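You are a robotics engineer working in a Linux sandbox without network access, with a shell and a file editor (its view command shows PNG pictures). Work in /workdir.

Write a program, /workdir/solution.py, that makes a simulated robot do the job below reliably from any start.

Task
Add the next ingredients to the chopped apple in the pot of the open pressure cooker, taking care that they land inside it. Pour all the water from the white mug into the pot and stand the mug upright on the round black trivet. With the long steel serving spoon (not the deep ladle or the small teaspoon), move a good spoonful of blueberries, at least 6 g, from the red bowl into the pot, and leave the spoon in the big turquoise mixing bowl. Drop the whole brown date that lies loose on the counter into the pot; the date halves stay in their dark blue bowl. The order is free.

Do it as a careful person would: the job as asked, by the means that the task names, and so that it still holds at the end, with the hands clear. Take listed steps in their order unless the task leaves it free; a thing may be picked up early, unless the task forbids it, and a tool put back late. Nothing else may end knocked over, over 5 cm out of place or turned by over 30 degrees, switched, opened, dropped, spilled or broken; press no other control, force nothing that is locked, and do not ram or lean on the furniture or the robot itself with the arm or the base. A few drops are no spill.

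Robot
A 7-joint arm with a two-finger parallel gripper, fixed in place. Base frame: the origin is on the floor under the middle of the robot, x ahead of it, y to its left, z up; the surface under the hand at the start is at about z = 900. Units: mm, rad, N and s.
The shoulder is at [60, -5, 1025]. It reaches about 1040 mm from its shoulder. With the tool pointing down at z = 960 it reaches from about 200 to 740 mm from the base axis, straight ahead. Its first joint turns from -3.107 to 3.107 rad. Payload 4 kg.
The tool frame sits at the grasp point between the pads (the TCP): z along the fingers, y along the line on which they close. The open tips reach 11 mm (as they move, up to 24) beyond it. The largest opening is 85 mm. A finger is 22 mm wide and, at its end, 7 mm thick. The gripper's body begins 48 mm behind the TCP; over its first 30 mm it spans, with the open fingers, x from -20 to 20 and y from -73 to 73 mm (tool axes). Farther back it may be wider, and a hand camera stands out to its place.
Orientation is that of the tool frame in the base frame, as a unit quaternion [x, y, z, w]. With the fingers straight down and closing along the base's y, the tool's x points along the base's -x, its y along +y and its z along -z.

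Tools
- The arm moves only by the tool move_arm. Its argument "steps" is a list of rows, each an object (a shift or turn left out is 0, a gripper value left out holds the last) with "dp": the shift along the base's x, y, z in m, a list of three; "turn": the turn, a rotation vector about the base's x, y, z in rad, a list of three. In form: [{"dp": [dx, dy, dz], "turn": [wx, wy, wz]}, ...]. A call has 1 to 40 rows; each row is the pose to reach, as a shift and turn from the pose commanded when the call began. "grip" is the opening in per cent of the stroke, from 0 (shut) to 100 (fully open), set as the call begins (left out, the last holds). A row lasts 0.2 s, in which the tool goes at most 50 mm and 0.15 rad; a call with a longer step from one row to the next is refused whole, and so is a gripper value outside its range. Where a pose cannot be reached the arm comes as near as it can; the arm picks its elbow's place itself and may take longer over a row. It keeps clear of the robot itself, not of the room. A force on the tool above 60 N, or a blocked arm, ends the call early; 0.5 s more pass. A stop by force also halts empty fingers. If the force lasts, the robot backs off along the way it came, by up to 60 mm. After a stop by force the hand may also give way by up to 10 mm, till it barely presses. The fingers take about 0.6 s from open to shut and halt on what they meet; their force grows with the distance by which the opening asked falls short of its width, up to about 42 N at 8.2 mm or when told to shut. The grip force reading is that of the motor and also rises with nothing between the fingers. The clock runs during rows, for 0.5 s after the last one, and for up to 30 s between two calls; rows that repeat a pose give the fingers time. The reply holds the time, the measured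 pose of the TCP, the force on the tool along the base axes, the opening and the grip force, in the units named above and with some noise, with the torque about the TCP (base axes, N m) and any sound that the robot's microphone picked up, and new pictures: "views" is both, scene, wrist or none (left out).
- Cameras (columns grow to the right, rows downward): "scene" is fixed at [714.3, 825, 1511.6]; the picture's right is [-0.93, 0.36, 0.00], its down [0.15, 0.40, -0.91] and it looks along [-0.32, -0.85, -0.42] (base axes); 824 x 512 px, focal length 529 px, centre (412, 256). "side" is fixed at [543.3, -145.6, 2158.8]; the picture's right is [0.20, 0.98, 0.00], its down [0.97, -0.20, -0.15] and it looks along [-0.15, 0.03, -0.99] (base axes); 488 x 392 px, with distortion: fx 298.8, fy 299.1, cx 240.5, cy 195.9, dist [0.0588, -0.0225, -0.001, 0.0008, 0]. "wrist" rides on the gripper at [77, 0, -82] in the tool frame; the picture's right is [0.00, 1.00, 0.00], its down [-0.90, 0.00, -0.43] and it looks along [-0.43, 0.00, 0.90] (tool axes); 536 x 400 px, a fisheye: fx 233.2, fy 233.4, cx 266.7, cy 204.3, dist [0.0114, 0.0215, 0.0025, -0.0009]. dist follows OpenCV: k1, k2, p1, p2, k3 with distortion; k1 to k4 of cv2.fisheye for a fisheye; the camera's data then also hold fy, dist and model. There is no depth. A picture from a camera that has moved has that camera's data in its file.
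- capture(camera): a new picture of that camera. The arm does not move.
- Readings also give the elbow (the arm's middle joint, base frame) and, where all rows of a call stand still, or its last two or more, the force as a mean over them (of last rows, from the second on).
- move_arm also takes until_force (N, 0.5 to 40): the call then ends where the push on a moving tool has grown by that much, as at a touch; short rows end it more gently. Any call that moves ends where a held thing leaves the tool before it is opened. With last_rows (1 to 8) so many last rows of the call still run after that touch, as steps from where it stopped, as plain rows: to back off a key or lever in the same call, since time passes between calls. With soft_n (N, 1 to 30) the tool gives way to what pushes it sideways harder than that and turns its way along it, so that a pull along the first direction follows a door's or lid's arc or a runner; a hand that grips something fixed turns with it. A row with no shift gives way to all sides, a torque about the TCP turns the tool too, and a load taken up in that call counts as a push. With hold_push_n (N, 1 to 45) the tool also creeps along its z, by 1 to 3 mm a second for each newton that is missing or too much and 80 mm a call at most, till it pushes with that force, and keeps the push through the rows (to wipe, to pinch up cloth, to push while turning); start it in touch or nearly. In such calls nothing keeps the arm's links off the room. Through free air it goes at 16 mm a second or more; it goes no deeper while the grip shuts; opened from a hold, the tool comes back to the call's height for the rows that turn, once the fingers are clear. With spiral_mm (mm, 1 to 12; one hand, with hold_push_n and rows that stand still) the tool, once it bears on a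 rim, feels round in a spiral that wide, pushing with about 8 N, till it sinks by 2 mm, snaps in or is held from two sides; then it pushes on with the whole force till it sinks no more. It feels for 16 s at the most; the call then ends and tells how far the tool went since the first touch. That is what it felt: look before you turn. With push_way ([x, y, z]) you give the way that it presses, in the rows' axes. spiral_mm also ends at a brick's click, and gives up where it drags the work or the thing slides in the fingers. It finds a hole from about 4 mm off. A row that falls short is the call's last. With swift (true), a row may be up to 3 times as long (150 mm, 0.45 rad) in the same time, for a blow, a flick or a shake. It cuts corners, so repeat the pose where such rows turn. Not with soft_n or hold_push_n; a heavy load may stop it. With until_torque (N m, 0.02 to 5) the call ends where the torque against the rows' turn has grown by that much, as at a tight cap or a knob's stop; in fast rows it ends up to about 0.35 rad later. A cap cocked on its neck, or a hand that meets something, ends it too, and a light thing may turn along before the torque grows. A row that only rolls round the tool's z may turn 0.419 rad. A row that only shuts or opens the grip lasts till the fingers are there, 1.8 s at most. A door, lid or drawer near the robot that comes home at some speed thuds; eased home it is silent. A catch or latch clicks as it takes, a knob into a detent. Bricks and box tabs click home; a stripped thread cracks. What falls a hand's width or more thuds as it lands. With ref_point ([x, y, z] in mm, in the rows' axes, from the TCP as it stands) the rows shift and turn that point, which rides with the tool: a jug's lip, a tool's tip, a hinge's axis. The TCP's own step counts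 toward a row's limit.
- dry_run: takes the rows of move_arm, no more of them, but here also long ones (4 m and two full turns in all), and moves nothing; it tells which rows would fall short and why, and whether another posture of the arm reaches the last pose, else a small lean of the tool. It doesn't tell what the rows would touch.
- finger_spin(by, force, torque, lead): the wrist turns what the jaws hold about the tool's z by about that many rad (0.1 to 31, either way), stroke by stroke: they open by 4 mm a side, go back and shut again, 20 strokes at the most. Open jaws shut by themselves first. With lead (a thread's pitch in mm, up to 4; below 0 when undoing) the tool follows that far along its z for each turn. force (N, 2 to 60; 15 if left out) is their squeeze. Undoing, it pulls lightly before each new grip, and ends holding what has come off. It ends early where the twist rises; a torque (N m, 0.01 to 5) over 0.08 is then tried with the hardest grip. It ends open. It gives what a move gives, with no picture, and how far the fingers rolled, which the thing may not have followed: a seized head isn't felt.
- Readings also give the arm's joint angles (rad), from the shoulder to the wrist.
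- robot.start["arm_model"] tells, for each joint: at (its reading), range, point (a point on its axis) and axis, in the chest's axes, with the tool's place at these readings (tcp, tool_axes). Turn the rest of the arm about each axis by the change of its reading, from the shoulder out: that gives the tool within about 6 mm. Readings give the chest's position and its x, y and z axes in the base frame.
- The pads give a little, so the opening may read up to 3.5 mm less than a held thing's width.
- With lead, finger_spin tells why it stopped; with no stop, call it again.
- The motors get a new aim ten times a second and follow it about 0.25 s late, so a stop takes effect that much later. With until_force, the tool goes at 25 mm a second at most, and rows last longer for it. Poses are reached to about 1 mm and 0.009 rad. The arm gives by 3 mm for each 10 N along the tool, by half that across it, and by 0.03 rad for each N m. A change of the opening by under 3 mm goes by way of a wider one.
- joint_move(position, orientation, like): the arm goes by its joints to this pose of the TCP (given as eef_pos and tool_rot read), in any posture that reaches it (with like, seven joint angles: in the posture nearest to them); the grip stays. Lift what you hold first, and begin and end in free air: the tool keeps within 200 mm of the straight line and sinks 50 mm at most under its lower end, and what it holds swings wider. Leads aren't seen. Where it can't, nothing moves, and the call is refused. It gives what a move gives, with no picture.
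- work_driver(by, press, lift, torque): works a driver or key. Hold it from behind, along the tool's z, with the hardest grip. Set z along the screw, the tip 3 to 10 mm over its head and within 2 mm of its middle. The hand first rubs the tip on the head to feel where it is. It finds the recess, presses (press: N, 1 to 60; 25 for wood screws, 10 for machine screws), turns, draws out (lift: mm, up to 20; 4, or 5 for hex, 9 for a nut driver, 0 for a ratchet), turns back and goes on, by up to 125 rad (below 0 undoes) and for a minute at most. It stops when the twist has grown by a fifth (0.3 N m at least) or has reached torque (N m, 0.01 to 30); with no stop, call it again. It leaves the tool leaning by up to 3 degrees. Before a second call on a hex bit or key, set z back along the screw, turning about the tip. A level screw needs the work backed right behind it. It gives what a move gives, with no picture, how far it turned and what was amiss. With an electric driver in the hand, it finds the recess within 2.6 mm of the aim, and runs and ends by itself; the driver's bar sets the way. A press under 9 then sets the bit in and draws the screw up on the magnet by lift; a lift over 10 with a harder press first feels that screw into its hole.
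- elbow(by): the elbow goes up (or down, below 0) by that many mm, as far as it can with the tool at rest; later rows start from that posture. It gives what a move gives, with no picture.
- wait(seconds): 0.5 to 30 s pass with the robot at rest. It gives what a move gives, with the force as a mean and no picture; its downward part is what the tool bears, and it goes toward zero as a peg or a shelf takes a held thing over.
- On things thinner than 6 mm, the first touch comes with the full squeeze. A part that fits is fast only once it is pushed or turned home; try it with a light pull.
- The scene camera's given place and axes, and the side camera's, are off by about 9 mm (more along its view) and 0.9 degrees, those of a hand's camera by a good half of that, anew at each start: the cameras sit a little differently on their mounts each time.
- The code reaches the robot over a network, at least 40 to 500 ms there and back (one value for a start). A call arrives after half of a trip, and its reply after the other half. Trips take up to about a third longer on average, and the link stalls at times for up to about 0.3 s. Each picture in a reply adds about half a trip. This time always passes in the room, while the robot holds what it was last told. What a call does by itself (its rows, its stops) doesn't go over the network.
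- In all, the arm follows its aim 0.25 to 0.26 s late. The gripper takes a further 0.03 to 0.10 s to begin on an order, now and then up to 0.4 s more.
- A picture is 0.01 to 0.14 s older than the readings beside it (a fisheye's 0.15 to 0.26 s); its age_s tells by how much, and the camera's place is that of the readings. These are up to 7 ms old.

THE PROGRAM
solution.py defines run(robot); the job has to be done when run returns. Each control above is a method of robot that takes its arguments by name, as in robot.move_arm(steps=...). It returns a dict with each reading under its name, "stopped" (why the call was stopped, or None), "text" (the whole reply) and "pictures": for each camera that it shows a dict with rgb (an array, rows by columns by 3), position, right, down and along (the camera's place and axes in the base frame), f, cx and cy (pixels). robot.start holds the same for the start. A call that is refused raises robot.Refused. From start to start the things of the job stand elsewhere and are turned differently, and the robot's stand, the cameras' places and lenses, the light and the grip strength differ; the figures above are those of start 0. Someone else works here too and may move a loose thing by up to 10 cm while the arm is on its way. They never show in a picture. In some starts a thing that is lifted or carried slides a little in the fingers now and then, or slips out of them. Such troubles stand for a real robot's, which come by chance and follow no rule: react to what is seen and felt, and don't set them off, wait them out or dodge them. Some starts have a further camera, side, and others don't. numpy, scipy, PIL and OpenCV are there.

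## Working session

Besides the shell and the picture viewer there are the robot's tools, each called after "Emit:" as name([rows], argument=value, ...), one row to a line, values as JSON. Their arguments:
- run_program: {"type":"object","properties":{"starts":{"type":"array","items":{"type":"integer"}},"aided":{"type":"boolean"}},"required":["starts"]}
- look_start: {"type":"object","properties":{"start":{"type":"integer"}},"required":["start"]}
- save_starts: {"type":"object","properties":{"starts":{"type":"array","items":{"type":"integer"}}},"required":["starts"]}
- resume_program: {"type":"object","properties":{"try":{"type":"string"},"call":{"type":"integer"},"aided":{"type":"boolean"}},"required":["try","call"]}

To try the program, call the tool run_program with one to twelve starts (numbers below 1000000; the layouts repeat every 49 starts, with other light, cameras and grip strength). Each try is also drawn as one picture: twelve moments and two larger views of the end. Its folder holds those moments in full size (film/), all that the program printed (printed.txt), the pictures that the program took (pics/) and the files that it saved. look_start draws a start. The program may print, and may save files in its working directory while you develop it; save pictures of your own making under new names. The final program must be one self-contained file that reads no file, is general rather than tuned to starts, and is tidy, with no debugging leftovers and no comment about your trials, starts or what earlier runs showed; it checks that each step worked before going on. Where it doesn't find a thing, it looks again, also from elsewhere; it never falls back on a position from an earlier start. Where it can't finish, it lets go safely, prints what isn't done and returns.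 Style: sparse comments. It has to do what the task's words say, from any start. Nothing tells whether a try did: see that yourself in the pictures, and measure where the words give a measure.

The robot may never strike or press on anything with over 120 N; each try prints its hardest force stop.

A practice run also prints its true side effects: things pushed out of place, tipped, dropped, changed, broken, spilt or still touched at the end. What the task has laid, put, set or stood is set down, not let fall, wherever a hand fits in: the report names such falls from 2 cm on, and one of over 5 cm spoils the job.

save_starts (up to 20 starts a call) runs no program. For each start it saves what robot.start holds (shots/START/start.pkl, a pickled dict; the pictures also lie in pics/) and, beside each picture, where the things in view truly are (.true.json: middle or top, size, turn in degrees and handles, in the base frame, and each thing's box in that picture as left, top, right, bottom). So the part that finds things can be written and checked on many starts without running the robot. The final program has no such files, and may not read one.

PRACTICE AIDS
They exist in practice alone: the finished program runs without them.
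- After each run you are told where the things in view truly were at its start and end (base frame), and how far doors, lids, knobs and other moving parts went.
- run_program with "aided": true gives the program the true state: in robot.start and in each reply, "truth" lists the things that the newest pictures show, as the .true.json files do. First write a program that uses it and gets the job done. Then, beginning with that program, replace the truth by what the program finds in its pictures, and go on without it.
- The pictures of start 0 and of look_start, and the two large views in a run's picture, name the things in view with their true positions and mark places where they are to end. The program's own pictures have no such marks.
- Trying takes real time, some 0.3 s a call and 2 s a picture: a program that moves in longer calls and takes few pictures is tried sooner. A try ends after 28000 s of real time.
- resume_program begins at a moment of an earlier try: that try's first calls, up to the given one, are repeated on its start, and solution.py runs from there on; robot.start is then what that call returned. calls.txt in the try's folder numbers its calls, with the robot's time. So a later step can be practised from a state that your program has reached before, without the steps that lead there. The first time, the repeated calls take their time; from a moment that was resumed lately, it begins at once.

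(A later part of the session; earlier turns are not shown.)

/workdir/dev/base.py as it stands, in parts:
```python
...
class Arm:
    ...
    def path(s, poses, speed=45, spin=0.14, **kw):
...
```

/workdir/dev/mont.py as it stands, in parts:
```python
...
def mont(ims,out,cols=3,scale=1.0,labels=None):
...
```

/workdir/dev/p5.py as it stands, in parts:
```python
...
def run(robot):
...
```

Emit:
run_program(starts=[39,40,41])

```text
start 39: the program ran to its end; ended at 335 s after 156 calls; force stops 0; side effects: none; picture: runs/041_start39/film.png
truly, at the start (base frame, mm): mug middle [357.0, -468.0, 947.0], turned -25.0 degrees; inner pot middle [782.0, -150.0, 1056.0], turned -57.0 degrees; trivet middle [390.0, -30.0, 909.0], turned -90.0 degrees; serving spoon middle [270.0, -250.0, 911.0], turned -90.0 degrees; blueberry bowl middle [480.0, 190.0, 928.0], turned -90.0 degrees; mixing bowl middle [280.0, 140.0, 943.0], turned -90.0 degrees; date middle [211.0, -288.0, 910.0], turned 85.0 degrees; spatula middle [567.0, -35.0, 927.0], turned 64.0 degrees; date bowl middle [643.0, 92.0, 919.0], turned -90.0 degrees; date half middle [653.0, 107.0, 912.0], turned 26.0 degrees; date half middle [653.0, 73.0, 912.0], turned 0.0 degrees; apple piece middle [715.0, -126.0, 1047.0], turned -58.0 degrees; apple piece middle [752.0, -95.0, 1050.0], turned -147.0 degrees; apple piece middle [741.0, -105.0, 1031.0], turned -137.0 degrees; pressure key middle [659.0, -186.0, 1053.0], slid to -0.0 (shut 0.0, open 2.0); steam key middle [659.0, -186.0, 1032.0], slid to -0.0 (shut 0.0, open 2.0)
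truly, at the end (base frame, mm): mug middle [399.0, -11.0, 965.0], turned 53.0 degrees; inner pot middle [782.0, -150.0, 1056.0], turned -57.0 degrees; trivet middle [390.0, -30.0, 909.0], turned -90.0 degrees; serving spoon middle [229.0, 189.0, 971.0], turned -42.0 degrees; blueberry bowl middle [480.0, 190.0, 928.0], turned -90.0 degrees; mixing bowl middle [280.0, 140.0, 943.0], turned -90.0 degrees; date middle [814.0, -146.0, 1049.0], turned 96.0 degrees; spatula middle [567.0, -35.0, 927.0], turned 64.0 degrees; pressure key middle [659.0, -186.0, 1053.0], slid to -0.0 (shut 0.0, open 2.0); steam key middle [659.0, -186.0, 1032.0], slid to -0.0 (shut 0.0, open 2.0); stop key middle [659.0, -186.0, 1004.0], slid to -0.0 (shut 0.0, open 2.0); apple piece middle [715.0, -126.0, 1047.0], turned -58.0 degrees; minutes dial middle [669.0, -225.0, 976.0], turned to 0.0 degrees (shut 0.0, open 270.0); apple piece middle [722.0, -144.0, 1025.0], turned -108.0 degrees; apple piece middle [717.0, -178.0, 1040.0], turned 75.0 degrees; date bowl middle [643.0, 92.0, 919.0], turned -90.0 degrees
truly, parts that move: pressure key slides from 0 (shut) to 2 (open) mm: -0 at the start, -0 to -0 on the way, -0 at the end; steam key slides from 0 (shut) to 2 (open) mm: -0 at the start, -0 to -0 on the way, -0 at the end; stop key slides from 0 (shut) to 2 (open) mm: -0 at the start, -0 to -0 on the way, -0 at the end; simmer key slides from 0 (shut) to 2 (open) mm: -0 at the start, -0 to -0 on the way, -0 at the end; warm key slides from 0 (shut) to 2 (open) mm: -0 at the start, -0 to -0 on the way, -0 at the end; minutes dial turns from 0 (shut) to 270 (open) degrees: 0 at the start, 0 to 0 on the way, 0 at the end; start key slides from 0 (shut) to 2 (open) mm: -0 at the start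, -0 to -0 on the way, -0 at the end; dial turns from 0 (shut) to 355 (open) degrees: 0 at the start, 0 to 0 on the way, 0 at the end
About 19 berries are in the pot.
About 171 g of water are poured.
All done.

start 40: the program ran to its end; ended at 381 s after 172 calls; force stops 0; side effects: none; picture: runs/041_start40/film.png
truly, at the start (base frame, mm): mug middle [358.0, -572.0, 947.0], turned 21.0 degrees; inner pot middle [832.0, -200.0, 1056.0], turned -57.0 degrees; trivet middle [440.0, -80.0, 909.0], turned -90.0 degrees; serving spoon middle [320.0, -300.0, 911.0], turned -90.0 degrees; blueberry bowl middle [530.0, 140.0, 928.0], turned -90.0 degrees; mixing bowl middle [330.0, 90.0, 943.0], turned -90.0 degrees; date middle [469.0, -302.0, 910.0], turned -49.0 degrees; spatula middle [617.0, -85.0, 927.0], turned 64.0 degrees; date bowl middle [693.0, 42.0, 919.0], turned -90.0 degrees; date half middle [703.0, 57.0, 912.0], turned 26.0 degrees; date half middle [703.0, 23.0, 912.0], turned 0.0 degrees; apple piece middle [765.0, -176.0, 1047.0], turned -58.0 degrees; pressure key middle [709.0, -236.0, 1053.0], slid to -0.0 (shut 0.0, open 2.0); apple piece middle [802.0, -145.0, 1050.0], turned -147.0 degrees; apple piece middle [791.0, -155.0, 1031.0], turned -137.0 degrees; steam key middle [709.0, -236.0, 1032.0], slid to -0.0 (shut 0.0, open 2.0)
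truly, at the end (base frame, mm): mug middle [457.0, -67.0, 965.0], turned 34.0 degrees; inner pot middle [832.0, -200.0, 1056.0], turned -57.0 degrees; trivet middle [440.0, -80.0, 909.0], turned -90.0 degrees; serving spoon middle [279.0, 134.0, 970.0], turned -42.0 degrees; blueberry bowl middle [530.0, 140.0, 928.0], turned -90.0 degrees; mixing bowl middle [330.0, 90.0, 943.0], turned -90.0 degrees; date middle [865.0, -197.0, 1053.0], turned -81.0 degrees; spatula middle [617.0, -85.0, 927.0], turned 64.0 degrees; pressure key middle [709.0, -236.0, 1053.0], slid to -0.0 (shut 0.0, open 2.0); steam key middle [709.0, -236.0, 1032.0], slid to -0.0 (shut 0.0, open 2.0); stop key middle [709.0, -236.0, 1004.0], slid to -0.0 (shut 0.0, open 2.0); apple piece middle [765.0, -176.0, 1047.0], turned -58.0 degrees; date bowl middle [693.0, 42.0, 919.0], turned -90.0 degrees; minutes dial middle [719.0, -275.0, 976.0], turned to 0.0 degrees (shut 0.0, open 270.0); date half middle [703.0, 23.0, 912.0], turned 0.0 degrees; apple piece middle [772.0, -194.0, 1025.0], turned -108.0 degrees
truly, parts that move: pressure key slides from 0 (shut) to 2 (open) mm: -0 at the start, -0 to -0 on the way, -0 at the end; steam key slides from 0 (shut) to 2 (open) mm: -0 at the start, -0 to -0 on the way, -0 at the end; stop key slides from 0 (shut) to 2 (open) mm: -0 at the start, -0 to -0 on the way, -0 at the end; dial turns from 0 (shut) to 355 (open) degrees: 0 at the start, 0 to 0 on the way, 0 at the end; minutes dial turns from 0 (shut) to 270 (open) degrees: 0 at the start, 0 to 0 on the way, 0 at the end; simmer key slides from 0 (shut) to 2 (open) mm: -0 at the start, -0 to -0 on the way, -0 at the end; warm key slides from 0 (shut) to 2 (open) mm: -0 at the start, -0 to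 -0 on the way, -0 at the end; start key slides from 0 (shut) to 2 (open) mm: -0 at the start, -0 to -0 on the way, -0 at the end
About 21 berries are in the pot.
About 182 g of water are poured.
All done.

start 41: the program ran to its end; ended at 360 s after 163 calls; force stops 0; side effects: none; picture: runs/041_start41/film.png
truly, at the start (base frame, mm): mug middle [486.0, -435.0, 947.0], turned 137.0 degrees; inner pot middle [832.0, -150.0, 1056.0], turned -57.0 degrees; trivet middle [440.0, -30.0, 909.0], turned -90.0 degrees; serving spoon middle [360.0, -318.0, 911.0], turned 86.0 degrees; blueberry bowl middle [574.0, 302.0, 928.0], turned -159.0 degrees; mixing bowl middle [330.0, 140.0, 943.0], turned -90.0 degrees; date middle [256.0, -219.0, 910.0], turned -110.0 degrees; spatula middle [617.0, -35.0, 927.0], turned 64.0 degrees; pressure key middle [709.0, -186.0, 1053.0], slid to -0.0 (shut 0.0, open 2.0); steam key middle [709.0, -186.0, 1032.0], slid to -0.0 (shut 0.0, open 2.0); stop key middle [709.0, -186.0, 1004.0], slid to -0.0 (shut 0.0, open 2.0); apple piece middle [765.0, -126.0, 1047.0], turned -58.0 degrees; minutes dial middle [719.0, -225.0, 976.0], turned to 0.0 degrees (shut 0.0, open 270.0); apple piece middle [785.0, -176.0, 1057.0], turned 129.0 degrees; apple piece middle [791.0, -105.0, 1031.0], turned -137.0 degrees; simmer key middle [751.0, -249.0, 1053.0], slid to -0.0 (shut 0.0, open 2.0)
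truly, at the end (base frame, mm): mug middle [428.0, -41.0, 965.0], turned -139.0 degrees; inner pot middle [832.0, -150.0, 1056.0], turned -57.0 degrees; trivet middle [440.0, -30.0, 909.0], turned -90.0 degrees; serving spoon middle [272.0, 176.0, 970.0], turned -32.0 degrees; blueberry bowl middle [574.0, 302.0, 928.0], turned -159.0 degrees; mixing bowl middle [330.0, 140.0, 943.0], turned -90.0 degrees; date middle [851.0, -146.0, 1052.0], turned -32.0 degrees; spatula middle [617.0, -35.0, 927.0], turned 64.0 degrees; pressure key middle [709.0, -186.0, 1053.0], slid to -0.0 (shut 0.0, open 2.0); steam key middle [709.0, -186.0, 1032.0], slid to -0.0 (shut 0.0, open 2.0); stop key middle [709.0, -186.0, 1004.0], slid to -0.0 (shut 0.0, open 2.0); apple piece middle [765.0, -126.0, 1047.0], turned -58.0 degrees; minutes dial middle [719.0, -225.0, 976.0], turned to 0.0 degrees (shut 0.0, open 270.0); date bowl middle [693.0, 92.0, 919.0], turned -90.0 degrees; date half middle [703.0, 73.0, 912.0], turned 0.0 degrees; simmer key middle [751.0, -249.0, 1053.0], slid to -0.0 (shut 0.0, open 2.0)
truly, parts that move: pressure key slides from 0 (shut) to 2 (open) mm: -0 at the start, -0 to -0 on the way, -0 at the end; steam key slides from 0 (shut) to 2 (open) mm: -0 at the start, -0 to -0 on the way, -0 at the end; stop key slides from 0 (shut) to 2 (open) mm: -0 at the start, -0 to -0 on the way, -0 at the end; minutes dial turns from 0 (shut) to 270 (open) degrees: 0 at the start, 0 to 0 on the way, 0 at the end; simmer key slides from 0 (shut) to 2 (open) mm: -0 at the start, -0 to -0 on the way, -0 at the end; dial turns from 0 (shut) to 355 (open) degrees: 0 at the start, 0 to 0 on the way, 0 at the end; warm key slides from 0 (shut) to 2 (open) mm: -0 at the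 start, -0 to -0 on the way, -0 at the end; start key slides from 0 (shut) to 2 (open) mm: -0 at the start, -0 to -0 on the way, -0 at the end
About 20 berries are in the pot.
About 152 g of water are poured.
All done.
```

View /workdir/runs/041_start39/film.png

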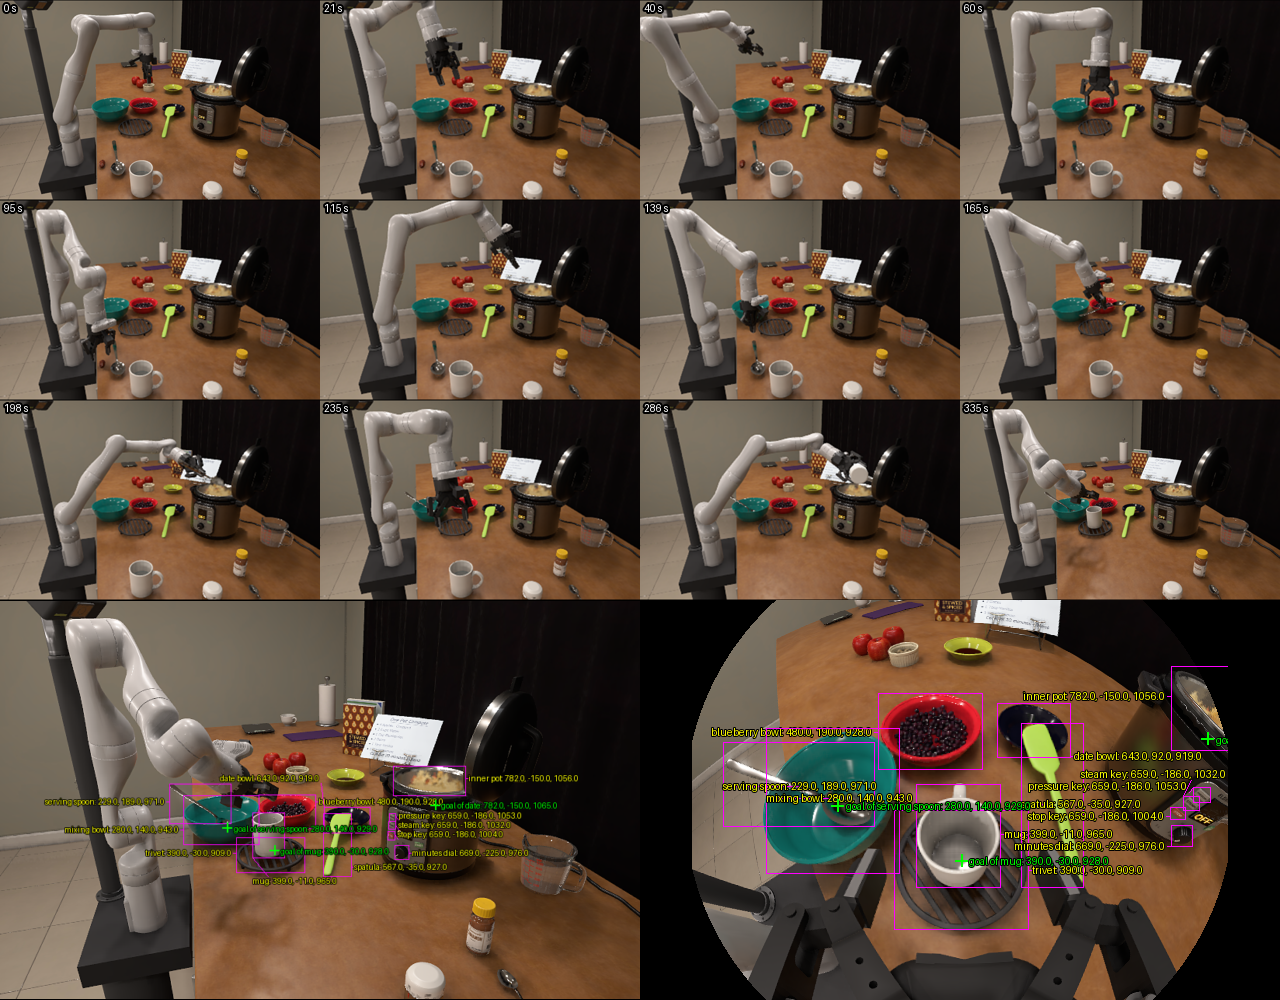

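```bash
cd /workdir && ls runs/041_start39 runs/041_start39/pics runs/041_start39/film; head -c 2500 runs/041_start39/calls.txt; cat dev/mont.py; cat dev/look.py
```

```text
runs/041_start39:
calls.txt
film
film.png
pics
printed.txt
solution.py

runs/041_start39/film:
00_0s.png
01_21s.png
02_40s.png
03_60s.png
04_95s.png
05_115s.png
06_139s.png
07_165s.png
08_198s.png
09_235s.png
10_286s.png
11_335s.png

runs/041_start39/pics:
000_scene.json
000_scene.png
000_side.json
000_side.png
000_wrist.json
000_wrist.png
004_wrist.json
004_wrist.png
007_wrist.json
007_wrist.png
011_wrist.json
011_wrist.png
015_wrist.json
015_wrist.png
018_wrist.json
018_wrist.png
024_wrist.json
024_wrist.png
028_wrist.json
028_wrist.png
032_wrist.json
032_wrist.png
036_wrist.json
036_wrist.png
040_wrist.json
040_wrist.png
044_wrist.json
044_wrist.png
051_wrist.json
051_wrist.png
054_wrist.json
054_wrist.png
057_wrist.json
057_wrist.png
059_wrist.json
059_wrist.png
068_wrist.json
068_wrist.png
073_wrist.json
073_wrist.png
079_wrist.json
079_wrist.png
093_wrist.json
093_wrist.png
095_wrist.json
095_wrist.png
097_wrist.json
097_wrist.png
101_wrist.json
101_wrist.png
108_wrist.json
108_wrist.png
110_wrist.json
110_wrist.png
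113_wrist.json
113_wrist.png
116_wrist.json
116_wrist.png
120_wrist.json
120_wrist.png
125_wrist.json
125_wrist.png
131_wrist.json
131_wrist.png
133_wrist.json
133_wrist.png
135_wrist.json
135_wrist.png
140_wrist.json
140_wrist.png
146_wrist.json
146_wrist.png
152_wrist.json
152_wrist.png
154_wrist.json
154_wrist.png
156_wrist.json
156_wrist.png
159_wrist.json
159_wrist.png
164_wrist.json
164_wrist.png
179_wrist.json
179_wrist.png
182_wrist.json
182_wrist.png
185_wrist.json
185_wrist.png
188_wrist.json
188_wrist.png
1 8.6 s joint_move
2 9.7 s wait
3 9.7 s capture
4 11.6 s joint_move
5 12.7 s wait
6 12.8 s capture
7 15.2 s joint_move
8 16.3 s wait
9 16.4 s capture
10 19.6 s joint_move
11 20.7 s wait
12 20.8 s capture
13 23.8 s joint_move
14 24.9 s wait
15 25.0 s capture
16 25.3 s dry_run
17 28.4 s move_arm
18 29.5 s wait
19 29.6 s capture
20 34.8 s joint_move
21 35.9 s wait
22 36.0 s capture
23 38.8 s joint_move
24 39.9 s wait
25 40.0 s capture
26 46.8 s joint_move
27 47.9 s wait
28 48.0 s capture
29 53.1 s joint_move
30 54.2 s wait
31 54.3 s capture
32 59.5 s joint_move
33 60.6 s wait
34 60.7 s capture
35 82.7 s move_arm
36 85.3 s joint_move
37 87.5 s joint_move
38 88.9 s move_arm
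39 89.0 s capture
40 91.2 s joint_move
41 92.9 s move_arm
42 93.0 s capture
43 95.1 s move_arm
44 95.2 s capture
45 97.3 s move_arm
46 97.4 s capture
47 99.3 s move_arm
48 101.3 s move_arm
49 103.0 s move_arm
50 105.0 s joint_move
51 106.8 s joint_move
52 108.2 s move_arm
53 108.3 s capture
54 111.0 s move_arm
55 112.0 s move_arm
56 115.0 s move_arm
57 115.1 s capture
58 116.2 s move_arm
59 120.2 s joint_move
60 122.0 s joint_move
61 123.8 s move_arm
62 123.9 s capture
63 126.1 s move_arm
64 130.3 s joint_move
65 132.1 s move_arm
66 135.6 s move_arm
67 136.8 s wait
68 138.8 s move_arm
69 139.8 s move_arm
70 141.6 s move_arm
71 145.2 s joint_move
72 146.9 s move_arm
73 147.0 s capture
74 149.3 s move_arm
75 149.4 s capture
76 151.9 s move_arm
77 152.0 s capture
78 153.3 s move_arm
79 155.3 s move_arm
80 155.4 s capture
81 157.9 s move_arm
82 161.4 s joint_move
83 165.3 s joint_move
84 168.1 s joint_move
85 169.5 s move_arm
86 169.6 s capture
87 172.5 s move_arm
88 172.6 s capture
89 175.2 s move_arm
90 175.3 s capture
91 177.0 s move_arm
92 182.0 s move_arm
93 182.1 s capture
94 183.0 s dry_run
95 188.0 s move_arm
96 188.1 s capture
97 191.4 s move_arm
98 198.0 s move_arm
99 204.4 s move_arm
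100 204.5 s capture
101 206.6 s move_arm
102 210.8 s joint_move
103 214.0 s joint_move
104 215.4 s move_arm
105 215.6 s capture
106 218.2 s move_arm
107 218.3 s capture
108 220.8 s move_arm
109 220.9 s capture
110 223.0 s move_arm
111 224.0 s move_arm
112 226.8 s move_arm
113 226.9 s capture
114 228.2 s move_arm
115 232.3 s joint_move
116 235.0 s joint_move
117 236.4 s move_arm
118 236.5 s capture
119 242.9 s joint_move
120 245.4 s joint_move
121 249.2 s joint_move
122 251.2 s move_arm
123 251.3 s capture
124 254.0 s move_arm
125 254.1 s capture
126 256.6 s move_arm
127 256.7 s capture
128 258.3 s move_arimport sys,cv2,numpy as np
def mont(ims,out,cols=3,scale=1.0,labels=None):
    ims=[cv2.imread(i) if isinstance(i,str) else i for i in ims]
    ims=[cv2.cvtColor(i,cv2.COLOR_GRAY2BGR) if i.ndim==2 else i for i in ims]
    if scale!=1: ims=[cv2.resize(i,None,fx=scale,fy=scale,interpolation=cv2.INTER_AREA if scale<1 else cv2.INTER_CUBIC) for i in ims]
    h,w=max(i.shape[0] for i in ims),max(i.shape[1] for i in ims)
    rows=(len(ims)+cols-1)//cols
    M=np.zeros((h*rows,w*cols,3),np.uint8)
    for j,i in enumerate(ims):
        M[j//cols*h:j//cols*h+i.shape[0],j%cols*w:j%cols*w+i.shape[1]]=i
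        if labels: cv2.putText(M,str(labels[j]),(j%cols*w+3,j//cols*h+14),0,0.45,(0,255,255),1)
    cv2.imwrite(out,M)
if __name__=='__main__':
    import os
    mont(sys.argv[4:],sys.argv[1],int(sys.argv[2]),float(sys.argv[3]),[os.path.basename(f)[:-4] for f in sys.argv[4:]])
# look.py out run... : berries after scoop, spoon after tip, mug at end of pour, last picture
import sys,pickle; sys.path.insert(0,'/workdir/dev')
from mont import mont
import numpy as np, cv2
ims=[];L=[]
for r in sys.argv[2:]:
    S=pickle.load(open(f'/workdir/runs/{r}/data.pkl','rb'))['shots']
    def last(tag,k=-1):
        c=[s for s in S if s['tag']==tag]; return c[k] if c else S[0]
    pre=[s for s in S if s['tag']=='near pot' and s.get('load')=='spoon'] or [S[0]]
    for s,(y,x,n) in [(last('drop'),(50,160,220)),(pre[-1],(30,187,160)),(last('tip'),(10,157,220)),(last('lay'),(0,117,300)),(last('pour'),(150,157,220)),(last('stand'),(80,137,260))]:
        im=((s['rgb'][y:y+n,x:x+n,::-1]/255.)**0.65*255).astype('u1')
        ims.append(cv2.resize(im,(300,300),interpolation=cv2.INTER_CUBIC)); L.append('%s %d'%(r,s['call']))
mont(ims,'/workdir/v/'+sys.argv[1]+'.png',6,1,L)
```

```bash
cd /workdir && cat > dev/look2.py <<'E'
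# look2.py out run... : close-ups from a tidy run's own pictures (nominal order, counted from both ends)
import sys,glob; sys.path.insert(0,'/workdir/dev')
from mont import mont
import numpy as np, cv2
ims=[];L=[]
for r in sys.argv[2:]:
    F=sorted(glob.glob(f'/workdir/runs/{r}/pics/*_wrist.png'))
    print(r,len(F))
    for k,(y,x,n) in [(17,(50,160,220)),(-19,(30,187,160)),(-17,(30,187,160)),(-16,(10,157,220)),(-12,(0,117,300)),(-1,(80,137,260))]:
        im=((cv2.imread(F[k])[y:y+n,x:x+n]/255.)**0.65*255).astype('u1')
        ims.append(cv2.resize(im,(300,300),interpolation=cv2.INTER_CUBIC)); L.append('%s %s'%(r,F[k].split('/')[-1][:3]))
mont(ims,'/workdir/v/'+sys.argv[1]+'.png',6,1,L)
E
python3 dev/mont.py v/all39.png 8 0.42 $(ls runs/041_start39/pics/*_wrist.png | tail -n +13); for r in 39 40 41; do ls runs/041_start$r/pics/*_wrist.png | wc -l; done
```

```text
43
43
43
```

View /workdir/v/all39.png

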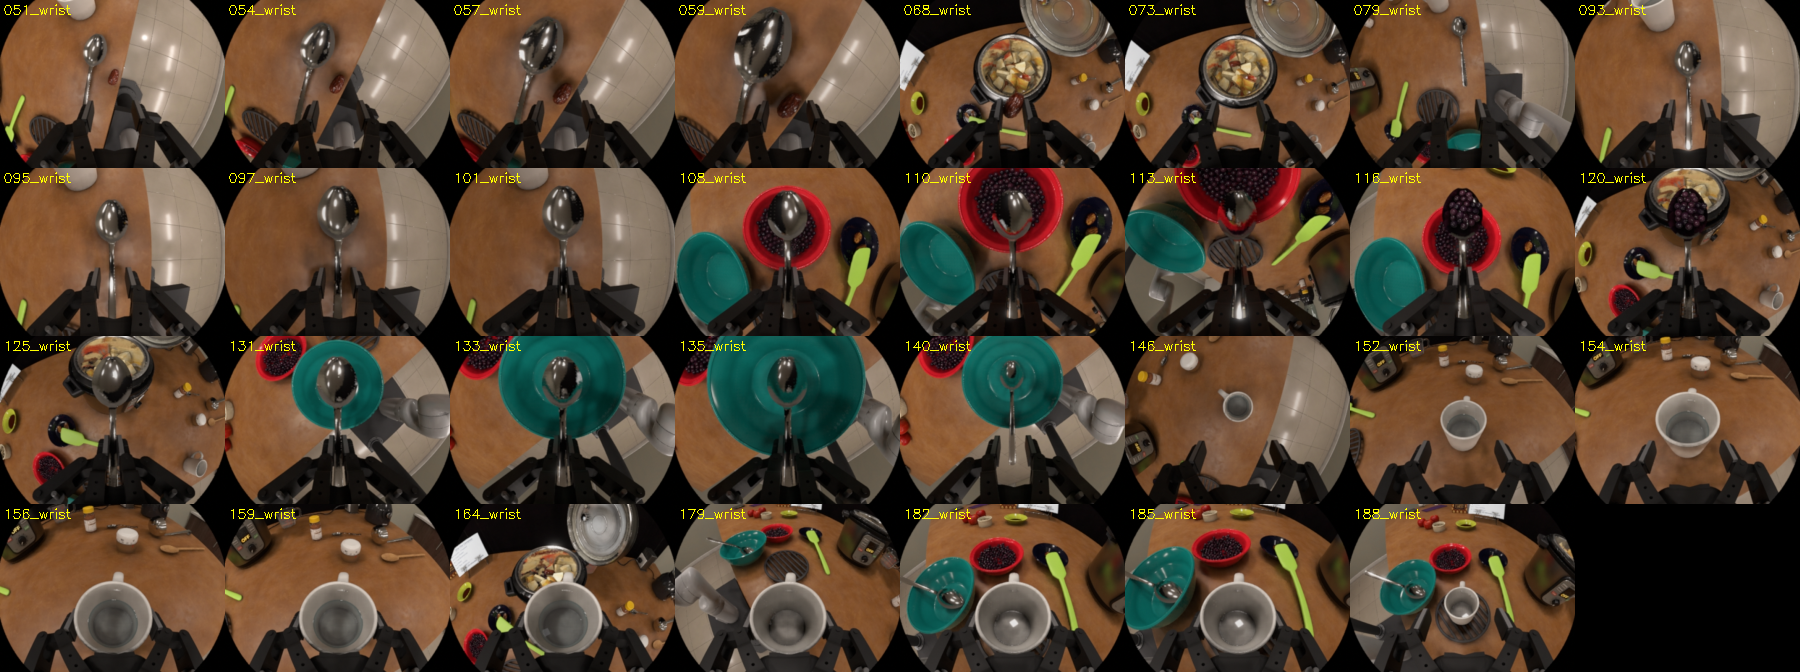

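```bash
cd /workdir && sed -i 's/\[(17,.*\]:$/[(17,(50,160,220)),(-16,(30,187,160)),(-15,(10,157,220)),(-11,(0,117,300)),(-5,(40,107,320)),(-1,(80,137,260))]:/' dev/look2.py && python3 dev/look2.py a 041_start39 041_start40 041_start41
```

```text
041_start39 43
041_start40 43
041_start41 43
```

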